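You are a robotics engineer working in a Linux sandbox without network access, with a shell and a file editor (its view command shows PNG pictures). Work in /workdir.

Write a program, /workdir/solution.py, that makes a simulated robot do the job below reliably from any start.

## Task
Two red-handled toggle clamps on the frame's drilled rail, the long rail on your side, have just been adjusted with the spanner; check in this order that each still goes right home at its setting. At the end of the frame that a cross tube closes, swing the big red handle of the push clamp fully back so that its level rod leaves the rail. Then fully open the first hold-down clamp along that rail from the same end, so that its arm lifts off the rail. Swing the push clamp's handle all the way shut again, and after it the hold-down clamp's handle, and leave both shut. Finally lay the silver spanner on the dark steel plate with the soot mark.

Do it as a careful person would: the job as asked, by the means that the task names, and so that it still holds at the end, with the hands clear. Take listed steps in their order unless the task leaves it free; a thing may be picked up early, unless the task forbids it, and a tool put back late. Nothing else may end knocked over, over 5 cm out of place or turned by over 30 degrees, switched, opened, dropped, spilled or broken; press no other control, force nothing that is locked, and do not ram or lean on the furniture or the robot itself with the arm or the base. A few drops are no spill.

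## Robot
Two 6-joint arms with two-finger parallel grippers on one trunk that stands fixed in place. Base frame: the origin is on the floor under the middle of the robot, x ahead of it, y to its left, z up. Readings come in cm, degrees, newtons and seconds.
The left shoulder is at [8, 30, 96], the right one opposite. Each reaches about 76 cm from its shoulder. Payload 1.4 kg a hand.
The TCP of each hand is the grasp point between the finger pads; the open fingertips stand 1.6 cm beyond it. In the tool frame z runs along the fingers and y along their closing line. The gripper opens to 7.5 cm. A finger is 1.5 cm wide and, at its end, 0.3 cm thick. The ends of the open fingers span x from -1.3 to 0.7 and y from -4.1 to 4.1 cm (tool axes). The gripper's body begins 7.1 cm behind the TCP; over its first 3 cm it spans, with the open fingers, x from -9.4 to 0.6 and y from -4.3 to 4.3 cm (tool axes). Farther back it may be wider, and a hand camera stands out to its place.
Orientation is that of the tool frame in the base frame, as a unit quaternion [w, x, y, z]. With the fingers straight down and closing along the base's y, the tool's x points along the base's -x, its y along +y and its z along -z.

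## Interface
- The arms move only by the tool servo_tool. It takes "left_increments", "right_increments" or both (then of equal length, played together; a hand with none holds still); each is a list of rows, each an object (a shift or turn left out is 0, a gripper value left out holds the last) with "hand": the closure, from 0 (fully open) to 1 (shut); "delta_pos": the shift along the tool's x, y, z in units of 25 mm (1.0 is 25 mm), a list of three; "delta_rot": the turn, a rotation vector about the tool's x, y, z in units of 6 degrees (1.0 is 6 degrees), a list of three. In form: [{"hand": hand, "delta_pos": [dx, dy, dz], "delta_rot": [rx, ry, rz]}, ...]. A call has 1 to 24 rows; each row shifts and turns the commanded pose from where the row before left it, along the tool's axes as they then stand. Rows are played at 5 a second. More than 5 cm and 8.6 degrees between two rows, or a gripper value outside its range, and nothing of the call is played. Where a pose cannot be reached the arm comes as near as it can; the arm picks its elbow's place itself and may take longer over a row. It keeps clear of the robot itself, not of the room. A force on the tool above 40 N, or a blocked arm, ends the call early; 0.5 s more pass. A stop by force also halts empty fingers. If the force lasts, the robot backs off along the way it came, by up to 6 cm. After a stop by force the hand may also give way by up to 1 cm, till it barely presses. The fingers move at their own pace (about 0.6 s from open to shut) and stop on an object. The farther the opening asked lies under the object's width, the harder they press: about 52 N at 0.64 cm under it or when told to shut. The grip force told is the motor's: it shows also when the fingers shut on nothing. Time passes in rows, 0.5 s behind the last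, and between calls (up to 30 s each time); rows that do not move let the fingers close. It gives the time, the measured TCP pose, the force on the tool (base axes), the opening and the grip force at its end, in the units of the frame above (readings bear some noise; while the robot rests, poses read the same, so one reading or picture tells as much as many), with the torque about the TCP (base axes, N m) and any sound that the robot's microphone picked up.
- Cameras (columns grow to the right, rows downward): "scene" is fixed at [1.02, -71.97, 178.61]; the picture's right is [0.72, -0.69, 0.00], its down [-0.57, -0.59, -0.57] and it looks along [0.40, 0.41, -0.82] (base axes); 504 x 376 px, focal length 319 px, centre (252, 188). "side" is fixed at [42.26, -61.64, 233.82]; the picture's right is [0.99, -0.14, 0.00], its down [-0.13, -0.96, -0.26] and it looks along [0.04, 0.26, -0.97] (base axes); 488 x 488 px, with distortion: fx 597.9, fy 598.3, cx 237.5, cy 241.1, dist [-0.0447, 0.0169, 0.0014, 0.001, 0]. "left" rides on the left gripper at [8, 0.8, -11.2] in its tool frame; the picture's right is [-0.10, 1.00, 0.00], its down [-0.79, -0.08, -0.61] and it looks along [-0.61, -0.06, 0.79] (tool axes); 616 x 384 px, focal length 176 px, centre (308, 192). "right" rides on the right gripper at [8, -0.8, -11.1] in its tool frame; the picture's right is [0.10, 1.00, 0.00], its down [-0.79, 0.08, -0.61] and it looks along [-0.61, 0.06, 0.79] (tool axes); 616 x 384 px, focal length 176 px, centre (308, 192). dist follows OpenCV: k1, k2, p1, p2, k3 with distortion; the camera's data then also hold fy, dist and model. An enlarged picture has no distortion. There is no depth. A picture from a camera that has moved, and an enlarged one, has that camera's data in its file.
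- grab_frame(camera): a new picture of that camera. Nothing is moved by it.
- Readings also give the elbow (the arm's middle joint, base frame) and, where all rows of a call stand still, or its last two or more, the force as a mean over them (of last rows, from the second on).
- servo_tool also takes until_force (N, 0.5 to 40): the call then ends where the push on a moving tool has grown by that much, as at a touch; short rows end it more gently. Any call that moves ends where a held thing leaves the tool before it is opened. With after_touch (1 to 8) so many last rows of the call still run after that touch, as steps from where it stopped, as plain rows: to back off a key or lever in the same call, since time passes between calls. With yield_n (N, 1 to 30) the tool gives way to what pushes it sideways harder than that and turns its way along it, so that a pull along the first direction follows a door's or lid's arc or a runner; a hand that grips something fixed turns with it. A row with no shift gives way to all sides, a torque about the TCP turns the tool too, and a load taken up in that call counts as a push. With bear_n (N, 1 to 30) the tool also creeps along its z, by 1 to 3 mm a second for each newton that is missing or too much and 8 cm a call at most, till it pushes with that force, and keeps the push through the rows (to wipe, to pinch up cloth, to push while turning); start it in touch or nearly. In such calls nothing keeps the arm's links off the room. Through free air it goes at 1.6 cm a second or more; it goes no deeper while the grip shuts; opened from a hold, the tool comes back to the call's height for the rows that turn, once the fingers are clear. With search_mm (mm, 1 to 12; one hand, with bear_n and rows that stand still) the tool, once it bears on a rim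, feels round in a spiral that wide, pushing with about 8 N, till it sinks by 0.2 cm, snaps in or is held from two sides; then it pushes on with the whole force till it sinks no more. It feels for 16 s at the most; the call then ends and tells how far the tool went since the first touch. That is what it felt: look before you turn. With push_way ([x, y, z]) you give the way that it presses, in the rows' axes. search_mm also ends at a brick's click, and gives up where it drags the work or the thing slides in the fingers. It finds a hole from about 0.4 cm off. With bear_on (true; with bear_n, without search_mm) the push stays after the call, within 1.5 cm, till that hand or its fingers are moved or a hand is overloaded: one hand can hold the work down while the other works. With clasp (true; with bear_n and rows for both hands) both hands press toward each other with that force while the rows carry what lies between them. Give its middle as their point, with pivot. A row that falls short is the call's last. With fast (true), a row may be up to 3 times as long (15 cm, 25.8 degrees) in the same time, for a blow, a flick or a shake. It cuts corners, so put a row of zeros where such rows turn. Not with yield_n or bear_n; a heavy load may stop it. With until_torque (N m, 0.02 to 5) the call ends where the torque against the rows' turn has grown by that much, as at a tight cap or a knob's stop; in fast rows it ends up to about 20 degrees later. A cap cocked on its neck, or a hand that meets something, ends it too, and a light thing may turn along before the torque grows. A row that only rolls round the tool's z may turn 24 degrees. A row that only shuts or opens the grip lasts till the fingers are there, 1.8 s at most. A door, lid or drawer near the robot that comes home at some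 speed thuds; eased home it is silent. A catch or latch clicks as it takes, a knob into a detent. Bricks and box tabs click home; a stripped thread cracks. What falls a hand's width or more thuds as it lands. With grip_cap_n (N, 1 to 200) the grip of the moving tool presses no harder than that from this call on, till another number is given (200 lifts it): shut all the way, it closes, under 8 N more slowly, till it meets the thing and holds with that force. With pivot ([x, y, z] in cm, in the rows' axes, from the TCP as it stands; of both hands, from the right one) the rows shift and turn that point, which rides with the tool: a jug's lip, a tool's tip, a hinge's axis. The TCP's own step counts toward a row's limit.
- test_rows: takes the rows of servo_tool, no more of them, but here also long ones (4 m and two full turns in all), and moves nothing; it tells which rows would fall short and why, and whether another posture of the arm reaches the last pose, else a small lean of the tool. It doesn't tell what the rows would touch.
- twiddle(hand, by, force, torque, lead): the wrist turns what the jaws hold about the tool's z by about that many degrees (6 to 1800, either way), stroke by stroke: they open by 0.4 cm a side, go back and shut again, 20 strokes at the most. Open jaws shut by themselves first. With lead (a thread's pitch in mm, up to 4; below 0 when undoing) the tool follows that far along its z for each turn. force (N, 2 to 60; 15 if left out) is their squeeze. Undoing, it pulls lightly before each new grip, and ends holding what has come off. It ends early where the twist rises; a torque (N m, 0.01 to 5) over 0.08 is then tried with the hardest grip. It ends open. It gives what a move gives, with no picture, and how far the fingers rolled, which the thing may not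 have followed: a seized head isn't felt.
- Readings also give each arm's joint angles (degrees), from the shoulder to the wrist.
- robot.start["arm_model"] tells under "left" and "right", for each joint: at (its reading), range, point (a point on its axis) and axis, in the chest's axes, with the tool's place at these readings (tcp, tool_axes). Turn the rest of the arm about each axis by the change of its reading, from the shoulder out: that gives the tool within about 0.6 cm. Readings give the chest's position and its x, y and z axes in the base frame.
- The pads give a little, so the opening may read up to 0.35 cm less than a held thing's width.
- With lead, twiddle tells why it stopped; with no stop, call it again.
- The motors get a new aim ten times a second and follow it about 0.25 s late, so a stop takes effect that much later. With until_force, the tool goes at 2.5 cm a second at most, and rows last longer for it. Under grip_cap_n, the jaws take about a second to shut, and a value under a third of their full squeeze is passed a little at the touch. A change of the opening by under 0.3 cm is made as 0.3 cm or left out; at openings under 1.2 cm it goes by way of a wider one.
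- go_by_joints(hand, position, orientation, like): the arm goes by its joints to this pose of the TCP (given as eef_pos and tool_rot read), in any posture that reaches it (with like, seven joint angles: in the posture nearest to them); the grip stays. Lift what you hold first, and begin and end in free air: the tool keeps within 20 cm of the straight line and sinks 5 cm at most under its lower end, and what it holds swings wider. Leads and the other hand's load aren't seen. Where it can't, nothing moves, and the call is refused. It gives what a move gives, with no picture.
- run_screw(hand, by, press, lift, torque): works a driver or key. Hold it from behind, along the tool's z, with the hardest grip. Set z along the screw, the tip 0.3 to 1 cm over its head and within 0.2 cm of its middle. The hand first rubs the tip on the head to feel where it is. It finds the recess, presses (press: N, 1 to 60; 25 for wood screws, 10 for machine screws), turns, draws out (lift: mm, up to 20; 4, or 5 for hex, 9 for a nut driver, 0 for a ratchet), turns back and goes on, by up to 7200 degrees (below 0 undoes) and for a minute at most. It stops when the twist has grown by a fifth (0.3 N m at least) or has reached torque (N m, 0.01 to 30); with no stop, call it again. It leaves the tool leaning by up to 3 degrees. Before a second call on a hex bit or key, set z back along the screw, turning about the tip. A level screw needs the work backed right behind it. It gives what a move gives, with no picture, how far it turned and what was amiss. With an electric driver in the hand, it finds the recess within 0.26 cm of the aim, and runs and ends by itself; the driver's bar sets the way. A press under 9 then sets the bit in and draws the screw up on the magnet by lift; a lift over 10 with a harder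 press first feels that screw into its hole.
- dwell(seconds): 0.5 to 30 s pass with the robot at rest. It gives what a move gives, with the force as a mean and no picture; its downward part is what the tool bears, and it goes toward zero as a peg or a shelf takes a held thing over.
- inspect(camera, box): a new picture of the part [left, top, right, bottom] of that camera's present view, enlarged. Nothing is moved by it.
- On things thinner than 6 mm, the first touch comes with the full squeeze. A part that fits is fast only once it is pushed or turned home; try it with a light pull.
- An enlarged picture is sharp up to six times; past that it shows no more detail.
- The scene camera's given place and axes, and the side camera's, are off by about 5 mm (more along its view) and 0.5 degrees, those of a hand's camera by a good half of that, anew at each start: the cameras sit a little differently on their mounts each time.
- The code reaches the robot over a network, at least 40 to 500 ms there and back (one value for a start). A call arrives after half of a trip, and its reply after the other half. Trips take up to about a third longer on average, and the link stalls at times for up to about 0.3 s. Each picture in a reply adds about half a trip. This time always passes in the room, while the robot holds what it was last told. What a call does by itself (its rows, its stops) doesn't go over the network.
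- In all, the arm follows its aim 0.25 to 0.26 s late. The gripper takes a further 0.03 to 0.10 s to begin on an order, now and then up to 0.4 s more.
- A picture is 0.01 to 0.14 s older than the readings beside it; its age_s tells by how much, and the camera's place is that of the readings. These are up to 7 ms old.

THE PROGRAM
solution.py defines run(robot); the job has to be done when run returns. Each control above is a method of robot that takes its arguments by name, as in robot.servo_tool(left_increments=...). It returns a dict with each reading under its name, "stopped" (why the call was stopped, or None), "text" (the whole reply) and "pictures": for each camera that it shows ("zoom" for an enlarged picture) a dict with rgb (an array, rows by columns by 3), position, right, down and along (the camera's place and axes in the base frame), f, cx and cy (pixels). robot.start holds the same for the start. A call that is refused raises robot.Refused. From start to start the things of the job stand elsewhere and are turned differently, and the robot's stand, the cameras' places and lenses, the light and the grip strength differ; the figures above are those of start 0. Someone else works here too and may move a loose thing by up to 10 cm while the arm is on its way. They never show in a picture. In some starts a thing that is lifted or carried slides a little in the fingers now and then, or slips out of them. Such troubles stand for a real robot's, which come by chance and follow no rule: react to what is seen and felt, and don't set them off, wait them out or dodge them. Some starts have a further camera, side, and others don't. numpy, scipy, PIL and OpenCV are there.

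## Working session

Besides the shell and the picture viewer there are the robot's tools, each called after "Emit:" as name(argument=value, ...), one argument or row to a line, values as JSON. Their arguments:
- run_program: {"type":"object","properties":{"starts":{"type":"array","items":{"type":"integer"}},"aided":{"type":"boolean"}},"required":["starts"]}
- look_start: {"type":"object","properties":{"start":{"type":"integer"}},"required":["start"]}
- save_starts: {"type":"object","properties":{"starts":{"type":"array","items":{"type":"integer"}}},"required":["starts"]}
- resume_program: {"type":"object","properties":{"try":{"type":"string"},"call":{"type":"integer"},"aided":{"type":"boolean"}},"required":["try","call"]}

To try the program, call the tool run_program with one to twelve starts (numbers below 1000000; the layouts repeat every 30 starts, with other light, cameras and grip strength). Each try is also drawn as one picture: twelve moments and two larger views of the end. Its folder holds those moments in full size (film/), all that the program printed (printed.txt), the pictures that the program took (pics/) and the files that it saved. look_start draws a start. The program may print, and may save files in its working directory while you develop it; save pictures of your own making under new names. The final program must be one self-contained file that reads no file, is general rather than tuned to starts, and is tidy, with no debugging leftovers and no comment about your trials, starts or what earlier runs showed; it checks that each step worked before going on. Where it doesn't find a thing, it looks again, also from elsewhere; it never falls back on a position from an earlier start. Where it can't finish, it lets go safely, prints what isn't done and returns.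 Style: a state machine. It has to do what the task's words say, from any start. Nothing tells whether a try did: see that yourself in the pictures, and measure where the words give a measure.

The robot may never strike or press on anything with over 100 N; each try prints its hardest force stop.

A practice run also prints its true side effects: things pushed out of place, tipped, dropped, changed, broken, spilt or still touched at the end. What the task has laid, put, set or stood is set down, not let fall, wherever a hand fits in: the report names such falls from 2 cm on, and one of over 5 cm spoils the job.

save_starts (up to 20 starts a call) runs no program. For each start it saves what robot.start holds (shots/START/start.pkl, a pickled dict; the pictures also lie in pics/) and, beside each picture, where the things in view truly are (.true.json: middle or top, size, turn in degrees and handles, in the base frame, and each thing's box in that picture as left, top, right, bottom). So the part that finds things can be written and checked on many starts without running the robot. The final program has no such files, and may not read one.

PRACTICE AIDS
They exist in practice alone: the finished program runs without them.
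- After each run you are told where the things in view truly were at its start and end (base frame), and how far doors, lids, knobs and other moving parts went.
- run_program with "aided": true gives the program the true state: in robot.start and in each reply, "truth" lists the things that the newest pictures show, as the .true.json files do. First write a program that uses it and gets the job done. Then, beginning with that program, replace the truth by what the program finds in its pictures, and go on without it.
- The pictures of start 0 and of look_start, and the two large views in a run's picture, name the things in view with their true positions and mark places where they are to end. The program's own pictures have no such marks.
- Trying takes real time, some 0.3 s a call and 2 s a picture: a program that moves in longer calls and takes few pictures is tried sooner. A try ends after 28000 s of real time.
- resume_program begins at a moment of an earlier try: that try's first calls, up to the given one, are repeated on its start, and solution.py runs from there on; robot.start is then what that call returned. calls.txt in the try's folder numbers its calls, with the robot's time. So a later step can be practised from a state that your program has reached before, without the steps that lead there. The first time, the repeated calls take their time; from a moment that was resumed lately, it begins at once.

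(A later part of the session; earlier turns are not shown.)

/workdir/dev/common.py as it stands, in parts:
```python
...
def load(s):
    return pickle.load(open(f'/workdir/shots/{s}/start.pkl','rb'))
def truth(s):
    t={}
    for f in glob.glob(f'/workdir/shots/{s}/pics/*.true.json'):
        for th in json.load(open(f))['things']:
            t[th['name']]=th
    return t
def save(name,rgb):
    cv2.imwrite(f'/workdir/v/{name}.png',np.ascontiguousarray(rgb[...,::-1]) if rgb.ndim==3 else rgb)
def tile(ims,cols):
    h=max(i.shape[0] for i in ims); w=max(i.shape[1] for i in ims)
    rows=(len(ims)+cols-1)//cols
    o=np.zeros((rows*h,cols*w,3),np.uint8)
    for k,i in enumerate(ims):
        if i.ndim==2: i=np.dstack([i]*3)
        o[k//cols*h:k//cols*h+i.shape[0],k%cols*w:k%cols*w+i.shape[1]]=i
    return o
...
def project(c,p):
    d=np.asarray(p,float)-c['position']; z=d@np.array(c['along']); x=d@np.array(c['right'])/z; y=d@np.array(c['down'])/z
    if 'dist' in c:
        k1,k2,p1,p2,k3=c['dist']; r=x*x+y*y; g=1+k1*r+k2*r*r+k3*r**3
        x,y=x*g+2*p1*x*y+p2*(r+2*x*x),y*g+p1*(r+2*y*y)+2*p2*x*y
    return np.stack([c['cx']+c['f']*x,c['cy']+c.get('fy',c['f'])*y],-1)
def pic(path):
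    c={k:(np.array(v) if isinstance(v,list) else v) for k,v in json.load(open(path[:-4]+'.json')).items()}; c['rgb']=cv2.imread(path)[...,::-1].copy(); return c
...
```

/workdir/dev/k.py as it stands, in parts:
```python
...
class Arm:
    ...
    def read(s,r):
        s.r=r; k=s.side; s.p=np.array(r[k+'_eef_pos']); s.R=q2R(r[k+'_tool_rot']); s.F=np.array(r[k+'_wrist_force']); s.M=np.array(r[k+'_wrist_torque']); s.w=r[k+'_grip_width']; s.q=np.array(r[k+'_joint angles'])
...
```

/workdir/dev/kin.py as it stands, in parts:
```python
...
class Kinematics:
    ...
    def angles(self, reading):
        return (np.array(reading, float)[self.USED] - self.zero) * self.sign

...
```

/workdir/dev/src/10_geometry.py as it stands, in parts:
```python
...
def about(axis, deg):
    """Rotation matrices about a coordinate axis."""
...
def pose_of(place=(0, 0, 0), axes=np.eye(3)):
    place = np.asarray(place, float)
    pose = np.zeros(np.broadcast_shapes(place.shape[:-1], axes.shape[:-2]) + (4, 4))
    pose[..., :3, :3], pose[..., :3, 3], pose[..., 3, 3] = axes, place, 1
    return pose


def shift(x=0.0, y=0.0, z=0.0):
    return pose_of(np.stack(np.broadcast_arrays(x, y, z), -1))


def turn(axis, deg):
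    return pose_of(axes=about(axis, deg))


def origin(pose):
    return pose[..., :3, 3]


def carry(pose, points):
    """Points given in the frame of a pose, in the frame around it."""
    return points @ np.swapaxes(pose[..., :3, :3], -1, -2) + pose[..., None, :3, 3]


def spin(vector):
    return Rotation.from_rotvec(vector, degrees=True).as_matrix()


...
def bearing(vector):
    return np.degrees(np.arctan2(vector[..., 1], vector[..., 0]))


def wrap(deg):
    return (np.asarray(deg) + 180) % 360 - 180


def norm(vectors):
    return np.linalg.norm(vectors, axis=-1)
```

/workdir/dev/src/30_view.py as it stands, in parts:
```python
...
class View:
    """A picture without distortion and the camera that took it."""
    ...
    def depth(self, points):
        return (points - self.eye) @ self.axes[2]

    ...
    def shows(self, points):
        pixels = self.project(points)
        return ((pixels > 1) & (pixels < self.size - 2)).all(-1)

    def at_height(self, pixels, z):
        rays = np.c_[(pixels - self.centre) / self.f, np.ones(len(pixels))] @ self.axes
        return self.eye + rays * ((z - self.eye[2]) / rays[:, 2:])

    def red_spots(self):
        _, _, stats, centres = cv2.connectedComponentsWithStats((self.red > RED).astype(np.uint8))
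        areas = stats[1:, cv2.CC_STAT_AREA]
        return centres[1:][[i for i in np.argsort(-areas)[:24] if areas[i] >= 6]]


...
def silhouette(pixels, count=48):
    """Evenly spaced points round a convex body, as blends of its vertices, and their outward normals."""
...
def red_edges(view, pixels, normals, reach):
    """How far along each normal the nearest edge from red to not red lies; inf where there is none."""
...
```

View /workdir/v/s.png

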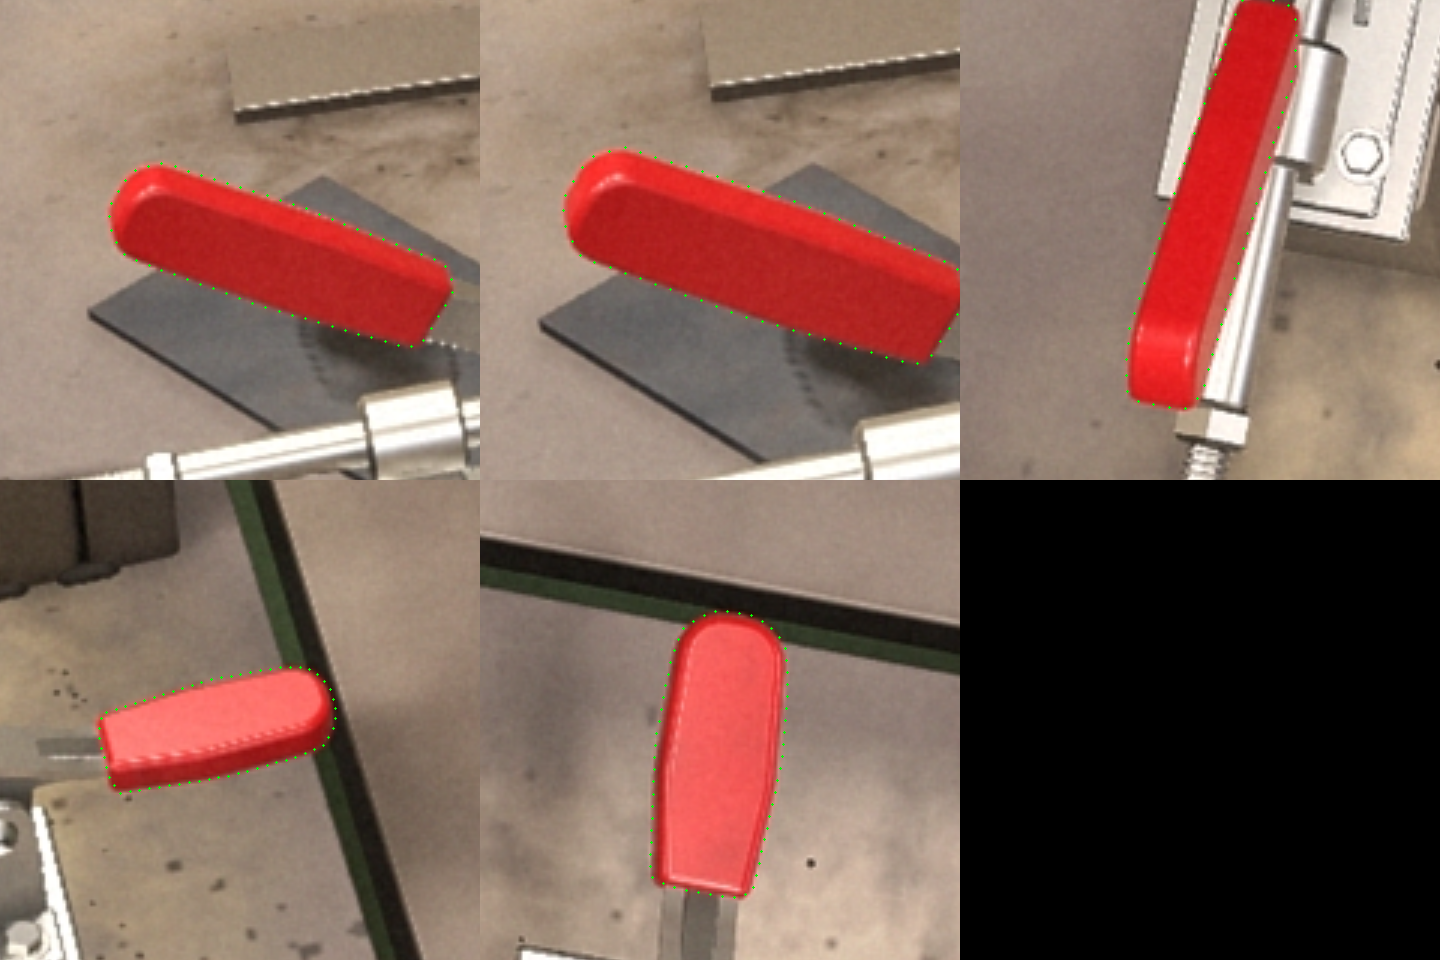

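```bash
cd /workdir/dev/src && cat > 20_cell.py <<'E'
# ---------------------------------------------------------------------------------------------
# The welding jig, in its own frame: the origin is on the floor under the push clamp's hinge,
# x points at the drilled rail and y along it, away from the closed end.
# ---------------------------------------------------------------------------------------------

def red_grip(root, elevation, sections):
    """Vertices of a handle's grip from its sections: (distance from the root, width, height)."""
    octagon = [(a * y, b * z) for y, z in ((0.5, 0.36), (0.38, 0.5)) for a, b in product((-1, 1), repeat=2)]
    vertices = np.array([(s, y * width, z * height) for s, width, height in sections for y, z in octagon])
    return carry(pose_of(root, about(Y, -elevation)), vertices)


BLADE = red_grip((6.35, 0, 4.55), 34.0,
                 [(0, 1.1, 1.9), (4.0, 1.2, 2.35), (7.2, 1.2, 2.1), (7.7, 1.1, 1.5), (7.9, 0.7, 0.8)])
PADDLE = red_grip((-2.2, 0, 0.6), 180.0,
                  [(0, 1.4, 0.75), (2.0, 1.85, 0.85), (3.4, 1.75, 0.85), (3.9, 1.5, 0.8), (4.25, 0.6, 0.45)])


@dataclass(frozen=True, eq=False)
class Clamp:
    name: str
    grip: np.ndarray
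    hinge: tuple
    facing: float = 0.0
    sense: int = 1
    travel: float = 62.0

    def lever(self, angle):
        """Pose of the handle, opened by that angle."""
        return pose_of(self.hinge, about(Z, self.facing) @ about(Y, self.sense * np.asarray(angle)))

    def vertices(self, angle):
        return carry(self.lever(angle), self.grip)


PUSH = Clamp('push clamp', BLADE, (0, 0, 90.2), sense=-1, travel=115.0)
HOLD = Clamp('hold-down clamp', PADDLE, (10.9, 28.0, 95.6))
CLAMPS = (PUSH, HOLD,
          replace(PUSH, name='far push clamp', hinge=(0, 52.4, 90.2)),
          replace(HOLD, name='far hold-down clamp', hinge=(10.9, 78.2, 95.6)),
          replace(HOLD, name='end tube clamp', hinge=(29.8, 8.9, 95.6), facing=-90),
          replace(HOLD, name='cross tube clamp', hinge=(30.6, 60.9, 95.6), facing=-90),
          replace(HOLD, name='plain rail clamp', hinge=(50.3, 28.0, 95.6), facing=180))

RED = 0.19


E
cat > 32_fit.py <<'E'
@dataclass
class Sighting:
    """The jig as one camera sees it."""
    jig: np.ndarray
    angle: float
    doubt: float
    matches: dict


def match_outline(view, pixels, spots, gate):
    """Pairs a grip's expected outline with red edges up to gate degrees away: blend, normals, offsets, weights."""
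    blend, normals = silhouette(pixels)
    outline = blend @ pixels
    size = np.sqrt(cv2.contourArea(outline.astype(np.float32)))
    leaps = spots - outline.mean(0)
    best = None
    for leap in np.r_[[[0, 0]], leaps[norm(leaps) < view.f * np.radians(gate)]]:
        offsets = red_edges(view, outline + leap, normals, 2 + 0.3 * size)
        weights = np.exp(-(offsets / (0.7 + (0.15 if gate else 0.05) * size)) ** 2)
        if best is None or weights.sum() > best[3].sum():
            best = blend, normals, np.where(weights > 0, offsets, 0) + normals @ leap, weights
    return best


def fit_jig(views, jig, angles, pivot, spread, gate, swung=None, clamps=CLAMPS):
    """Moves the jig, and the handle of one clamp, till the grips' outlines lie on those in the views.

    spread tells how far the shift, the turn about pivot and the handle's angle may be off.
    """
    def vertices(clamp, x):
        moved = pose_of(pivot + x[:3], spin(x[3:6])) @ pose_of(-pivot) @ jig
        return carry(moved, clamp.vertices(angles.get(clamp, 0) + x[6] * (clamp is swung))), moved

    x, prior = np.zeros(7), np.diag(np.asarray(spread, float) ** -2)
    spots = [view.red_spots() for view in views]
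    for narrowing in (1, 0.6, 0.35, 0.2, 0.1, 0, 0, 0, 0):
        normal, pull, matches = prior.copy(), -prior @ x, dict.fromkeys(clamps, 0.0)
        for clamp in clamps:
            points = np.array([vertices(clamp, x + step)[0] for step in 0.01 * np.eye(8, 7, -1)])
            for view, centres in zip(views, spots):
                if view.shows(points[0]).mean() < 0.5 or view.depth(points[0]).min() < 3:
                    continue
                pixels = view.project(points)
                blend, normals, offsets, weights = match_outline(view, pixels[0], centres, gate * narrowing)
                matches[clamp] = max(matches[clamp], weights.mean())
                slopes = ((blend @ (pixels[1:] - pixels[0])) * normals).sum(-1) / 0.01
                noise = np.hypot(0.5, 0.04 * view.f / view.depth(points[0]).mean())
                weights = weights * np.clip(3 * weights.mean() - 0.9, 0, 1) / noise ** 2 / 8
                normal += (slopes * weights) @ slopes.T
                pull += (slopes * weights) @ offsets
        x = x + np.linalg.solve(normal, pull)
    return Sighting(vertices(PUSH, x)[1], angles.get(swung, 0) + x[6], np.linalg.inv(normal)[6, 6] ** 0.5, matches)


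def search_jig(view, tilt):
    """Tries pairs of red spots as the grips of the two clamps and keeps the pair that explains most grips."""
    grips = np.array([clamp.vertices(0).mean(0) for clamp in CLAMPS])
    spots = view.at_height(view.red_spots(), grips[:, 2].mean())
    spots = spots[(view.depth(spots) > 0) & (norm(spots[:, :2]) < 160)]
    guesses = []
    for first, second in permutations(spots, 2):
        jig = turn(Z, bearing(second - first) - bearing(grips[1] - grips[0]))
        jig = shift(*((first + second) / 2 - carry(jig, grips[:2]).mean(0))[:2]) @ jig
        misses = norm(carry(jig, grips)[:, None] - spots).min(1)
        if misses[0] < 2 + tilt and origin(np.linalg.inv(jig))[0] < 0:
            guesses.append((np.minimum(misses, 5 + 2 * tilt).sum(), jig))
    spread = (5, 5, 0.5, tilt, tilt, 10, 1)
    fits = [fit_jig([view], jig, {}, carry(jig, grips[:2]).mean(0), spread, 2 + 2 * tilt)
            for _, jig in sorted(guesses, key=lambda guess: guess[0])[:4]]
    return max(fits, key=lambda fit: sum(fit.matches.values()), default=None)


E
cd .. && cat > tj.py <<'E'
from common import *
import time
for f in sorted(glob.glob('src/[123]*.py')): exec(open(f).read())
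np.set_printoptions(precision=2,suppress=True,linewidth=200)
def jig(s):
    T=truth(s); P=np.array(T['near push clamp']['pivot']); a=-np.array(T['near push clamp']['axis']); u=np.cross(a,[0,0,1])
    return shift(P[0],P[1])@turn(Z,bearing(u))
E=[];t=time.time()
for s in list(range(47))+[51,55,56]:
    f=search_jig(View(load(s)['pictures']['scene']),0.5)
    if f is None: print(s,None); continue
    m=shift(8,14,96); g=gap(f.jig@m,jig(s)@m); M=np.array(list(f.matches.values()))
    if M.sum()<2.6 or norm(g[:3])>2 or M[:2].min()<.7: print(s,g,M)
    if norm(g[:3])<5: E.append(g)
print(np.mean(E,0),np.std(E,0),time.time()-t)
E
python3 tj.py
```

```text
2 [-0.75 -0.03  0.08  0.08  0.21  0.14] [0.91 0.49 0.98 0.   0.   0.   0.  ]
3 [ 0.29 -0.32  0.65  0.22  0.09  0.33] [0.92 0.88 0.   0.   0.   0.   0.  ]
8 [ 0.41  0.06 -0.25 -0.01  0.2  -0.37] [0.86 0.7  0.83 0.   0.   0.   0.  ]
15 [ 0.77  0.05  0.17  0.33 -0.46  0.21] [0.91 0.88 0.   0.   0.74 0.   0.  ]
17 [ 0.7  -0.84  0.25  0.79 -0.51  0.23] [0.93 0.94 0.   0.   0.7  0.   0.  ]
19 [0.76 0.08 0.42 0.11 0.02 0.32] [0.94 0.84 0.   0.   0.   0.   0.  ]
23 [-0.06 -0.16 -0.14  0.8  -0.16 -0.76] [0.93 0.35 0.68 0.   0.95 0.   0.  ]
25 [ 0.04 -0.52  0.47 -0.06  0.07 -0.15] [0.94 0.31 0.93 0.   0.   0.   0.  ]
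27 [ 0.35  0.11 -0.08  0.13 -0.02  0.7 ] [0.98 0.92 0.   0.   0.55 0.   0.  ]
32 [-0.92  1.05  0.43  0.18  0.08 -0.2 ] [0.9  0.87 0.   0.   0.   0.   0.  ]
33 [-1.01  0.5   0.58  0.67  0.27 -0.84] [0.9  0.68 0.95 0.   0.89 0.   0.  ]
34 [-0.91  0.88  0.25  0.4  -0.14 -0.04] [0.75 0.51 0.83 0.   0.62 0.62 0.68]
35 [ 0.46  0.08 -0.7  -0.   -0.56  0.03] [0.98 0.51 0.87 0.79 0.85 0.67 0.  ]
36 [-0.45 -0.29  0.    0.5   0.18  0.92] [0.77 0.67 0.   0.   0.   0.   0.  ]
38 [ 0.56  0.24  0.5   0.71 -0.56 -0.31] [0.93 0.92 0.   0.   0.69 0.   0.  ]
41 [-0.01  0.6   0.23  0.3   0.01 -0.41] [0.56 0.78 0.8  0.78 0.7  0.6  0.47]
43 [-0.27  0.43 -1.13  0.78 -0.25 -0.6 ] [0.97 0.92 0.   0.   0.6  0.   0.  ]
45 [-0.37  0.08 -0.06  0.39 -0.34 -0.52] [0.93 0.94 0.   0.   0.61 0.   0.  ]
55 [ 0.01 -0.71 -0.02 -0.06 -0.    0.42] [0.97 0.88 0.   0.   0.   0.   0.  ]
56 [-1.06  0.73  0.97  0.48  0.49  0.23] [0.93 0.69 0.91 0.65 0.87 0.15 0.  ]
[-0.09 -0.03  0.05  0.17 -0.07 -0.1 ] [0.55 0.66 0.47 0.39 0.34 0.39] 7.019135475158691
```

```bash
cd /workdir/dev && cat > t.py <<'E'
from common import *
import itertools
def drawbox(c,lo,hi,k=2):
    im=cv2.resize(np.clip(255*(c['rgb']/255.)**.55,0,255).astype(np.uint8),None,fx=k,fy=k,interpolation=cv2.INTER_CUBIC)
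    P=list(itertools.product(*zip(lo,hi)))
    for a,b in itertools.combinations(P,2):
        if sum(x!=y for x,y in zip(a,b))==1:
            for q in project(c,np.linspace(a,b,int(np.linalg.norm(np.subtract(a,b)))+1))*k: cv2.circle(im,tuple(q.astype(int)),0,(0,255,255),-1)
    return im
save('c',tile([drawbox(load(s)['pictures']['scene'],(-8,-40,85),(16,40,91),1.6) for s in (3,13,6,21)],2))
E
python3 t.py
```

```text
(no output)
```

View /workdir/v/c.png

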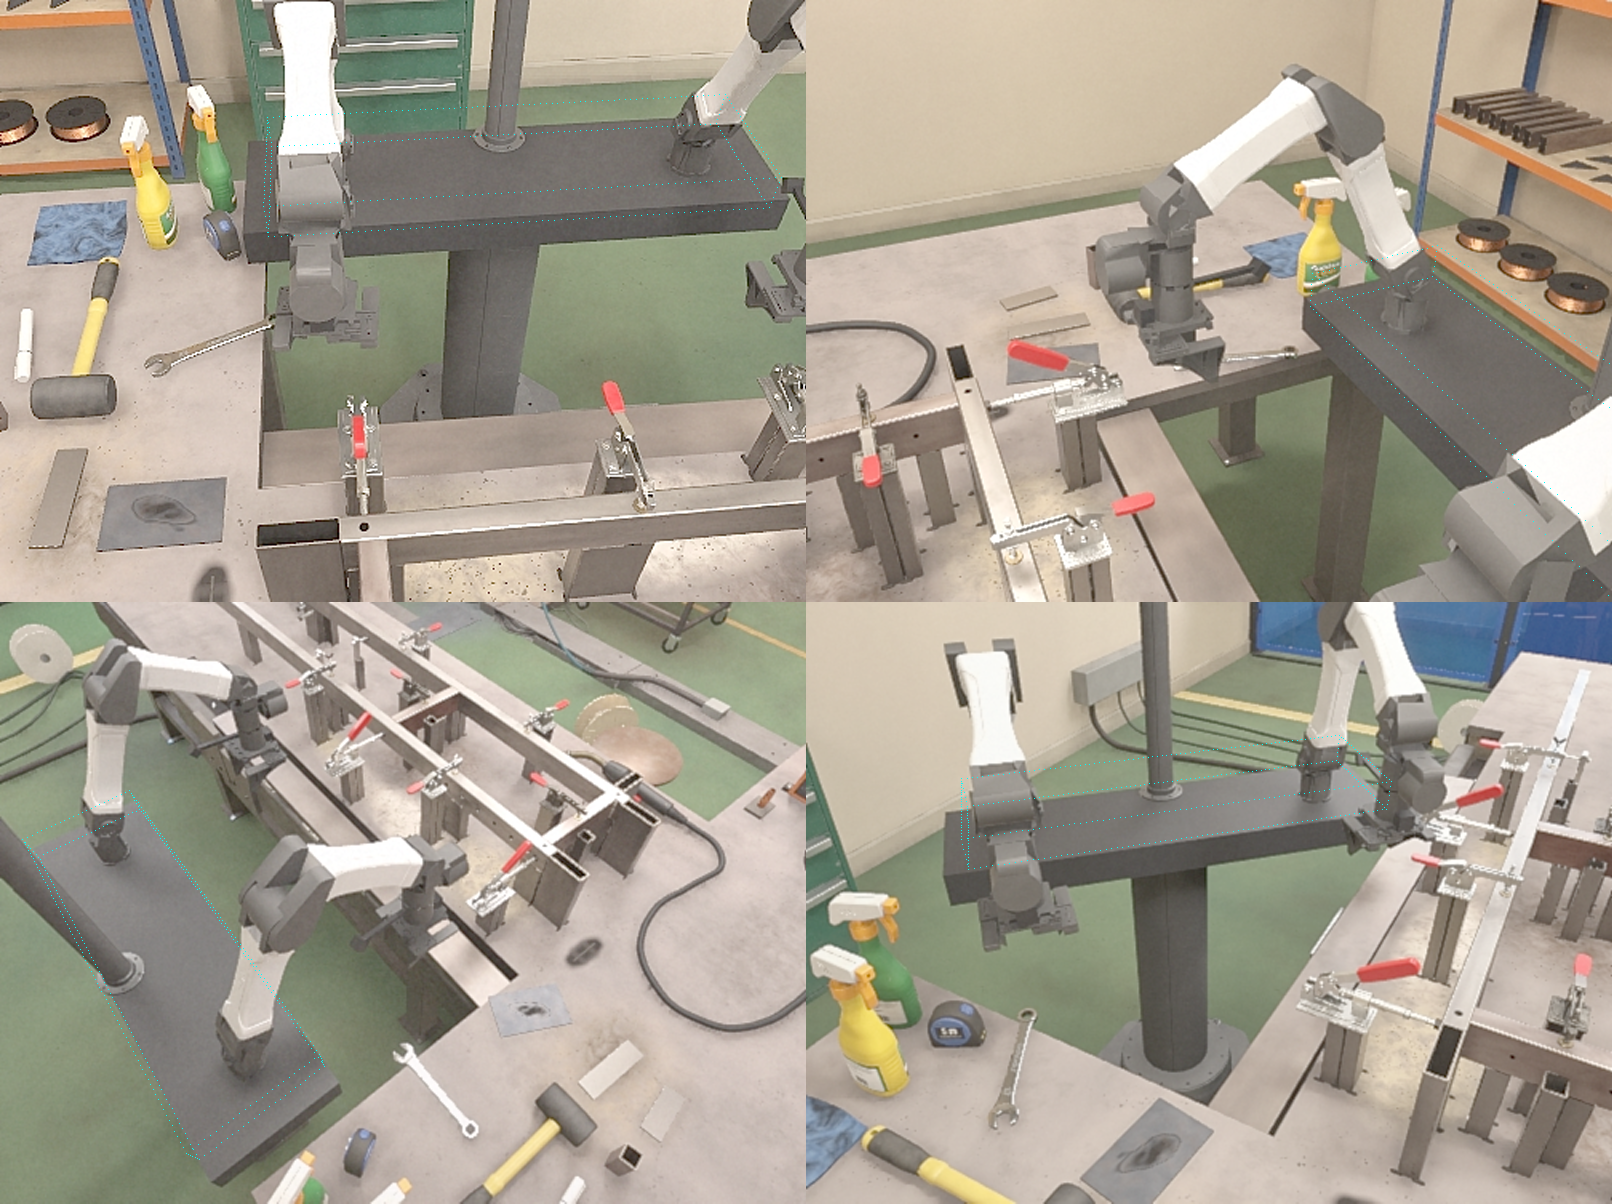

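```bash
cd /workdir/dev && cat > t.py <<'E'
from common import *
def tri(obs):
    A=np.zeros((3,3));b=np.zeros(3)
    for s,x,y in obs:
        c=load(s)['pictures']['scene']; d=np.array(c['along'])+(x/1.6-c['cx'])/c['f']*np.array(c['right'])+(y/1.6-c['cy'])/c['f']*np.array(c['down']); d/=np.linalg.norm(d); M=np.eye(3)-np.outer(d,d); A+=M;b+=M@c['position']
    return np.linalg.solve(A,b).round(1)
print(tri([(3,243,231),(13,500,297),(6,340,484),(21,138,273)]),tri([(3,247,263),(13,497,327),(21,145,306)]),tri([(3,248,141),(6,208,568),(21,139,211)]))
print(load(0)['arm_model']['right']['range'])
E
python3 t.py
```

```text
[ 15.3 -44.   84.7] [ 14.3 -44.6  77.4] [ -7.2 -43.6  86. ]
[[-148.0, 173.0], [-88.0, 118.0], [0.0, 0.0], [2.0, 175.0], [-88.0, 88.0], [2.0, 178.0], [-118.0, 118.0]]
```

```bash
cd /workdir/dev/src && python3 - <<'E'
s=open('20_cell.py').read()
s=s[:s.index('def red_grip')]+'''@dataclass(frozen=True, eq=False)
class Clamp:
    """A toggle clamp's handle. Its red grip runs along x of root; sections are (distance, width, height)."""
    name: str
    hinge: tuple
    root: np.ndarray
    sections: tuple
    sense: int
    travel: float
    stiff: float
    pinch_at: float
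    facing: float = 0.0

    def grip(self, angle):
        """Pose of the grip's root when the handle is opened by that angle."""
        return pose_of(self.hinge, about(Z, self.facing) @ about(Y, self.sense * np.asarray(angle))) @ self.root

    def vertices(self, angle):
        octagon = [(a * y, b * z) for y, z in ((0.5, 0.36), (0.38, 0.5)) for a, b in product((-1, 1), repeat=2)]
        return carry(self.grip(angle), np.array([(x, y * w, z * h) for x, w, h in self.sections for y, z in octagon]))

    def balls(self, angle):
        line = np.linspace(self.hinge, origin(self.grip(angle) @ shift(self.sections[-1][0])), 8)
        return np.c_[line, np.full(len(line), 1.2)]


PUSH = Clamp('push clamp', (0, 0, 90.2), shift(6.35, 0, 4.55) @ turn(Y, -34),
             ((0, 1.1, 1.9), (4.0, 1.2, 2.35), (7.2, 1.2, 2.1), (7.7, 1.1, 1.5), (7.9, 0.7, 0.8)),
             sense=-1, travel=115, stiff=0, pinch_at=5.2)
HOLD = Clamp('hold-down clamp', (10.9, 28.0, 95.6), shift(-2.2, 0, 0.6) @ turn(Y, 180),
             ((0, 1.4, 0.75), (2.0, 1.85, 0.85), (3.4, 1.75, 0.85), (3.9, 1.5, 0.8), (4.25, 0.6, 0.45)),
             sense=1, travel=62, stiff=7, pinch_at=2.8)
CLAMPS = (PUSH, HOLD,
          replace(PUSH, name='far push clamp', hinge=(0, 52.4, 90.2)),
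          replace(HOLD, name='far hold-down clamp', hinge=(10.9, 78.2, 95.6)),
          replace(HOLD, name='end tube clamp', hinge=(29.8, 8.9, 95.6), facing=-90),
          replace(HOLD, name='cross tube clamp', hinge=(30.6, 60.9, 95.6), facing=-90),
          replace(HOLD, name='plain rail clamp', hinge=(50.3, 28.0, 95.6), facing=180))

BENCH = 76.0
RED = 0.17

# Room that the arms keep out of, as lower and upper corners.
JIG_BOXES = np.array([
    [(16.9, -11, 0), (60, 150, 95)],            # rails, tubes and end stops
    [(26, -2, 0), (60, 150, 99.5)],             # clamps beyond the drilled rail
    *[[(-0.7, y - 2.3, 0), (17, y + 2.3, 92.5)] for y in (0, 52.4)],      # push clamps' bodies
    *[[(9.7, y - 2.2, 0), (20.3, y + 2.2, 94)] for y in (28, 78.2)],      # hold-down clamps' bases
    *[[(13, y - 1, 0), (20.3, y + 1, 103.5)] for y in (28, 78.2)],        # their arms, raised or not
    [(-70, -90, 0), (-9, -32.5, 82)],           # tools at the back of the side bench
    [(-50, -25, 0), (-41, -16, 83)],            # tape measure
    [(-70, -36, 0), (-43, -26, 97.5)],          # spray bottles
    [(-70, -26, 0), (-51, -15, 97.5)],
])
ROBOT_BOXES = np.array([
    [(-8, -44, 77.5), (15.3, 44, 85.5)],        # chest
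    [(-5, -4, 0), (3, 4, 200)],                 # mast
    *[[(1, y - 5, 80), (12, y + 5, 100)] for y in (-30, 30)],             # shoulders
])


def box_distance(points, boxes):
    beyond = np.maximum(boxes[:, 0] - points[..., None, :], points[..., None, :] - boxes[:, 1])
    return (norm(np.maximum(beyond, 0)) + np.minimum(beyond.max(-1), 0)).min(-1)


def ball_distance(points, balls):
    return (norm(points[..., None, :] - balls[..., None, :, :3]) - balls[..., None, :, 3]).min(-1)


'''
open('20_cell.py','w').write(s)
E
cat > 50_kinematics.py <<'E'
# ---------------------------------------------------------------------------------------------
# The arms
# ---------------------------------------------------------------------------------------------

# Balls (x, y, z, radius) that cover each link, in its own frame.
UPPER_ARM = np.array([(0, 0, 13, 4.5), (0, 0, 20, 4.5), (0, 0, 26.4, 5)])
FOREARM = np.array([(-5, 0, 4, 4.5), (-6, 0, 9, 3.7), (-6, 0, 14, 3.5), (-6, 0, 19, 3.5), (-6, 0, 24.5, 4)])
WRIST = np.array([(0, 0, 7.4, 3.7), (-6.5, 0, 7.4, 3.7)])
PALM = np.array([(-4.4, 0, -12.5, 3.3), (3.5, 0, -12, 1.3), (8, 0, -11.2, 2.2),
                 *[(x, y, -7.5, 2.7) for x in (-8, -2) for y in (-3.6, 0, 3.6)]])
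FINGERS = np.array([(x, side * y, z, r) for side in (-1, 1)
                    for x, y, z, r in ((-0.3, 2.3, 0.7, 1.0), (-1.1, 2.6, -1.5, 1.7), (-5, 3, -3.6, 1.7))])
CAMERA = np.array([8, 0, -11.2])
STIFFNESS = np.array([80, 80, 80, 10, 10, 10])  # N m per radian


class Kinematics:
    """Closed-form model of one arm: a yaw joint, three pitch joints, wrist yaw and roll."""

    def __init__(self, start, side):
        model = start['arm_model'][side]
        at, axes, points, ranges = (np.delete(np.array(model[k], float), 2, 0)
                                    for k in ('at', 'axis', 'point', 'range'))
        chest = np.array(start['chest position'])
        points, tcp = points + chest, np.array(model['tcp']) + chest
        mirror = np.sign(axes[0][2])
        sign, zero = np.array([mirror, 1, 1, 1, mirror, mirror]), np.array([0, 0, 0, 0, 90, 0])
        frames = self.frames((at - zero) * sign)
        self.base = points[0]
        self.links = [frames[i].T @ (points[i + 1] - points[i]) * [i < 3, 0, 1] for i in range(4)]
        self.links.append(frames[5].T @ (tcp - points[3] - frames[3] @ self.links[3]))
        self.limits = np.sort((ranges.T - zero) * sign, axis=0)
        self.limits[0, 2] = 6 - np.degrees(np.arctan2(self.links[2][0], self.links[2][2]))

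    @staticmethod
    def frames(q):
        out, frame = [], np.eye(3)
        for i, axis in enumerate((Z, Y, Y, Y, X, Z)):
            frame = frame @ about(axis, q[..., i])
            out.append(frame)
        return out

    def chain(self, q):
        """Places of the shoulder, elbow, wrist pitch joint, wrist centre and TCP, and the links' axes."""
        frames, places, place = self.frames(q), [], self.base
        for frame, link in zip(frames[:4] + frames[5:], self.links):
            place = place + frame @ link
            places.append(place)
        return places, frames

    def forward(self, q):
        places, frames = self.chain(q)
        return pose_of(places[-1], frames[-1])

    def inverse(self, pose):
        """Elbow-up joint angles of poses, and how many degrees they stay inside the joints' ranges."""
        shoulder, upper, fore, wrist, hand = self.links
        centre = origin(pose) - pose[..., :3, :3] @ hand - self.base
        yaw = bearing(centre)
        local = about(Z, -yaw) @ pose[..., :3, :3]
        pitch = np.arctan2(local[..., 0, 2], local[..., 2, 2])
        side = -np.arcsin(np.clip(local[..., 1, 2], -1, 1))
        roll = np.arctan2(local[..., 1, 0], local[..., 1, 1])
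        out = norm(centre[..., :2]) - shoulder[0] - wrist[2] * np.sin(pitch)
        up = centre[..., 2] - shoulder[2] - wrist[2] * np.cos(pitch)
        a, b, span = norm(upper), norm(fore), np.hypot(out, up)
        bend = np.arccos(np.clip((span ** 2 - a * a - b * b) / (2 * a * b), -1, 1))
        lean = np.arctan2(out, up) - np.arctan2(b * np.sin(bend), a + b * np.cos(bend))
        first = lean - np.arctan2(upper[0], upper[2])
        second = lean + bend - np.arctan2(fore[0], fore[2]) - first
        q = wrap(np.degrees(np.stack([np.radians(yaw), first, second, pitch - first - second, side, roll], -1)))
        room = np.minimum(q - self.limits[0], self.limits[1] - q).min(-1)
        return q, room - 10 * np.maximum(span - a - b, 0)

    def pushing(self, pose, force):
        """The pose to command so that the soft joints exert that force (N) while the tool is at pose."""
        q = self.inverse(pose)[0]
        places, frames = self.chain(q)
        axes = np.array([frame[:, axis] for frame, axis in zip(frames, (Z, Y, Y, Y, X, Z))])
        levers = (places[4] - [self.base, *places[:4], places[3]]) / 100
        q = q + np.degrees(np.cross(axes, levers) @ force / STIFFNESS)
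        return self.forward(np.clip(q, self.limits[0] + 1, self.limits[1] - 1))

    def balls(self, q):
        """The balls of the upper arm, forearm, wrist, palm and fingers, in that order."""
        places, frames = self.chain(q)
        parts = (UPPER_ARM, 0, 1), (FOREARM, 1, 2), (WRIST, 2, 3), (PALM, 4, 5), (FINGERS, 4, 5)
        centres = np.concatenate([carry(pose_of(places[i], frames[k]), part[:, :3]) for part, i, k in parts], -2)
        radii = np.concatenate([part[:, 3:] for part, _, _ in parts])
        return np.concatenate([centres, np.broadcast_to(radii, centres.shape[:-1] + (1,))], -1)


E
cd .. && cat > base.py <<'E'
from common import *
import time,sys
for f in sorted(glob.glob('/workdir/dev/src/[1-8]*.py')): exec(compile(open(f).read(),f,'exec'))
np.set_printoptions(precision=2,suppress=True,linewidth=200)
def true_jig(T):
    P=np.array(T['near push clamp']['pivot']); a=-np.array(T['near push clamp']['axis']); u=np.cross(a,[0,0,1])
    return shift(P[0],P[1])@turn(Z,bearing(u))
def pose_from(st,side):
    return pose_of(st[side+'_eef_pos'],Rotation.from_quat(np.roll(st[side+'_tool_rot'],-1)).as_matrix())
E
cat > t.py <<'E'
from base import *
ims=[]
for s,c in ((18,pic('/workdir/runs/003_start18/pics/003_zoom.png')),(7,None),(25,None)):
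    st=load(s); v=View(c or st['pictures']['scene']); K=Kinematics(st,'right'); q,room=K.inverse(pose_from(st,'right')); print(q,st['right_joint angles'],room)
    k=2 if c else 3
    im=cv2.resize(np.clip(255*(v.rgb/255.)**.6,0,255).astype(np.uint8),None,fx=k,fy=k)
    B=K.balls(q)
    for b in B: cv2.circle(im,tuple((v.project(b[:3])*k).astype(int)),int(k*b[3]*v.f/v.depth(b[:3])),(0,255,255),1)
    c=(v.project(B[:,:3]).mean(0)*k).astype(int); ims.append(im[max(0,c[1]-400):c[1]+250,max(0,c[0]-230):c[0]+380])
save('c',tile(ims,3))
E
python3 t.py
```

```text
[ 0.28 26.84 93.3  59.98  0.23 -0.18] [0.3, 26.8, 0.0, 93.3, 60.0, 90.3, -0.2] 28.01902822874132
[-0.2  26.64 93.51 59.85 -0.34 -0.2 ] [-0.2, 26.7, 0.0, 93.4, 60.0, 89.6, -0.2] 28.14648434410185
[  0.57 -51.2  163.66  27.78   1.16 -15.61] [0.5, -51.2, 0.0, 163.7, 27.8, 91.1, -15.7] 11.340772765270003
```

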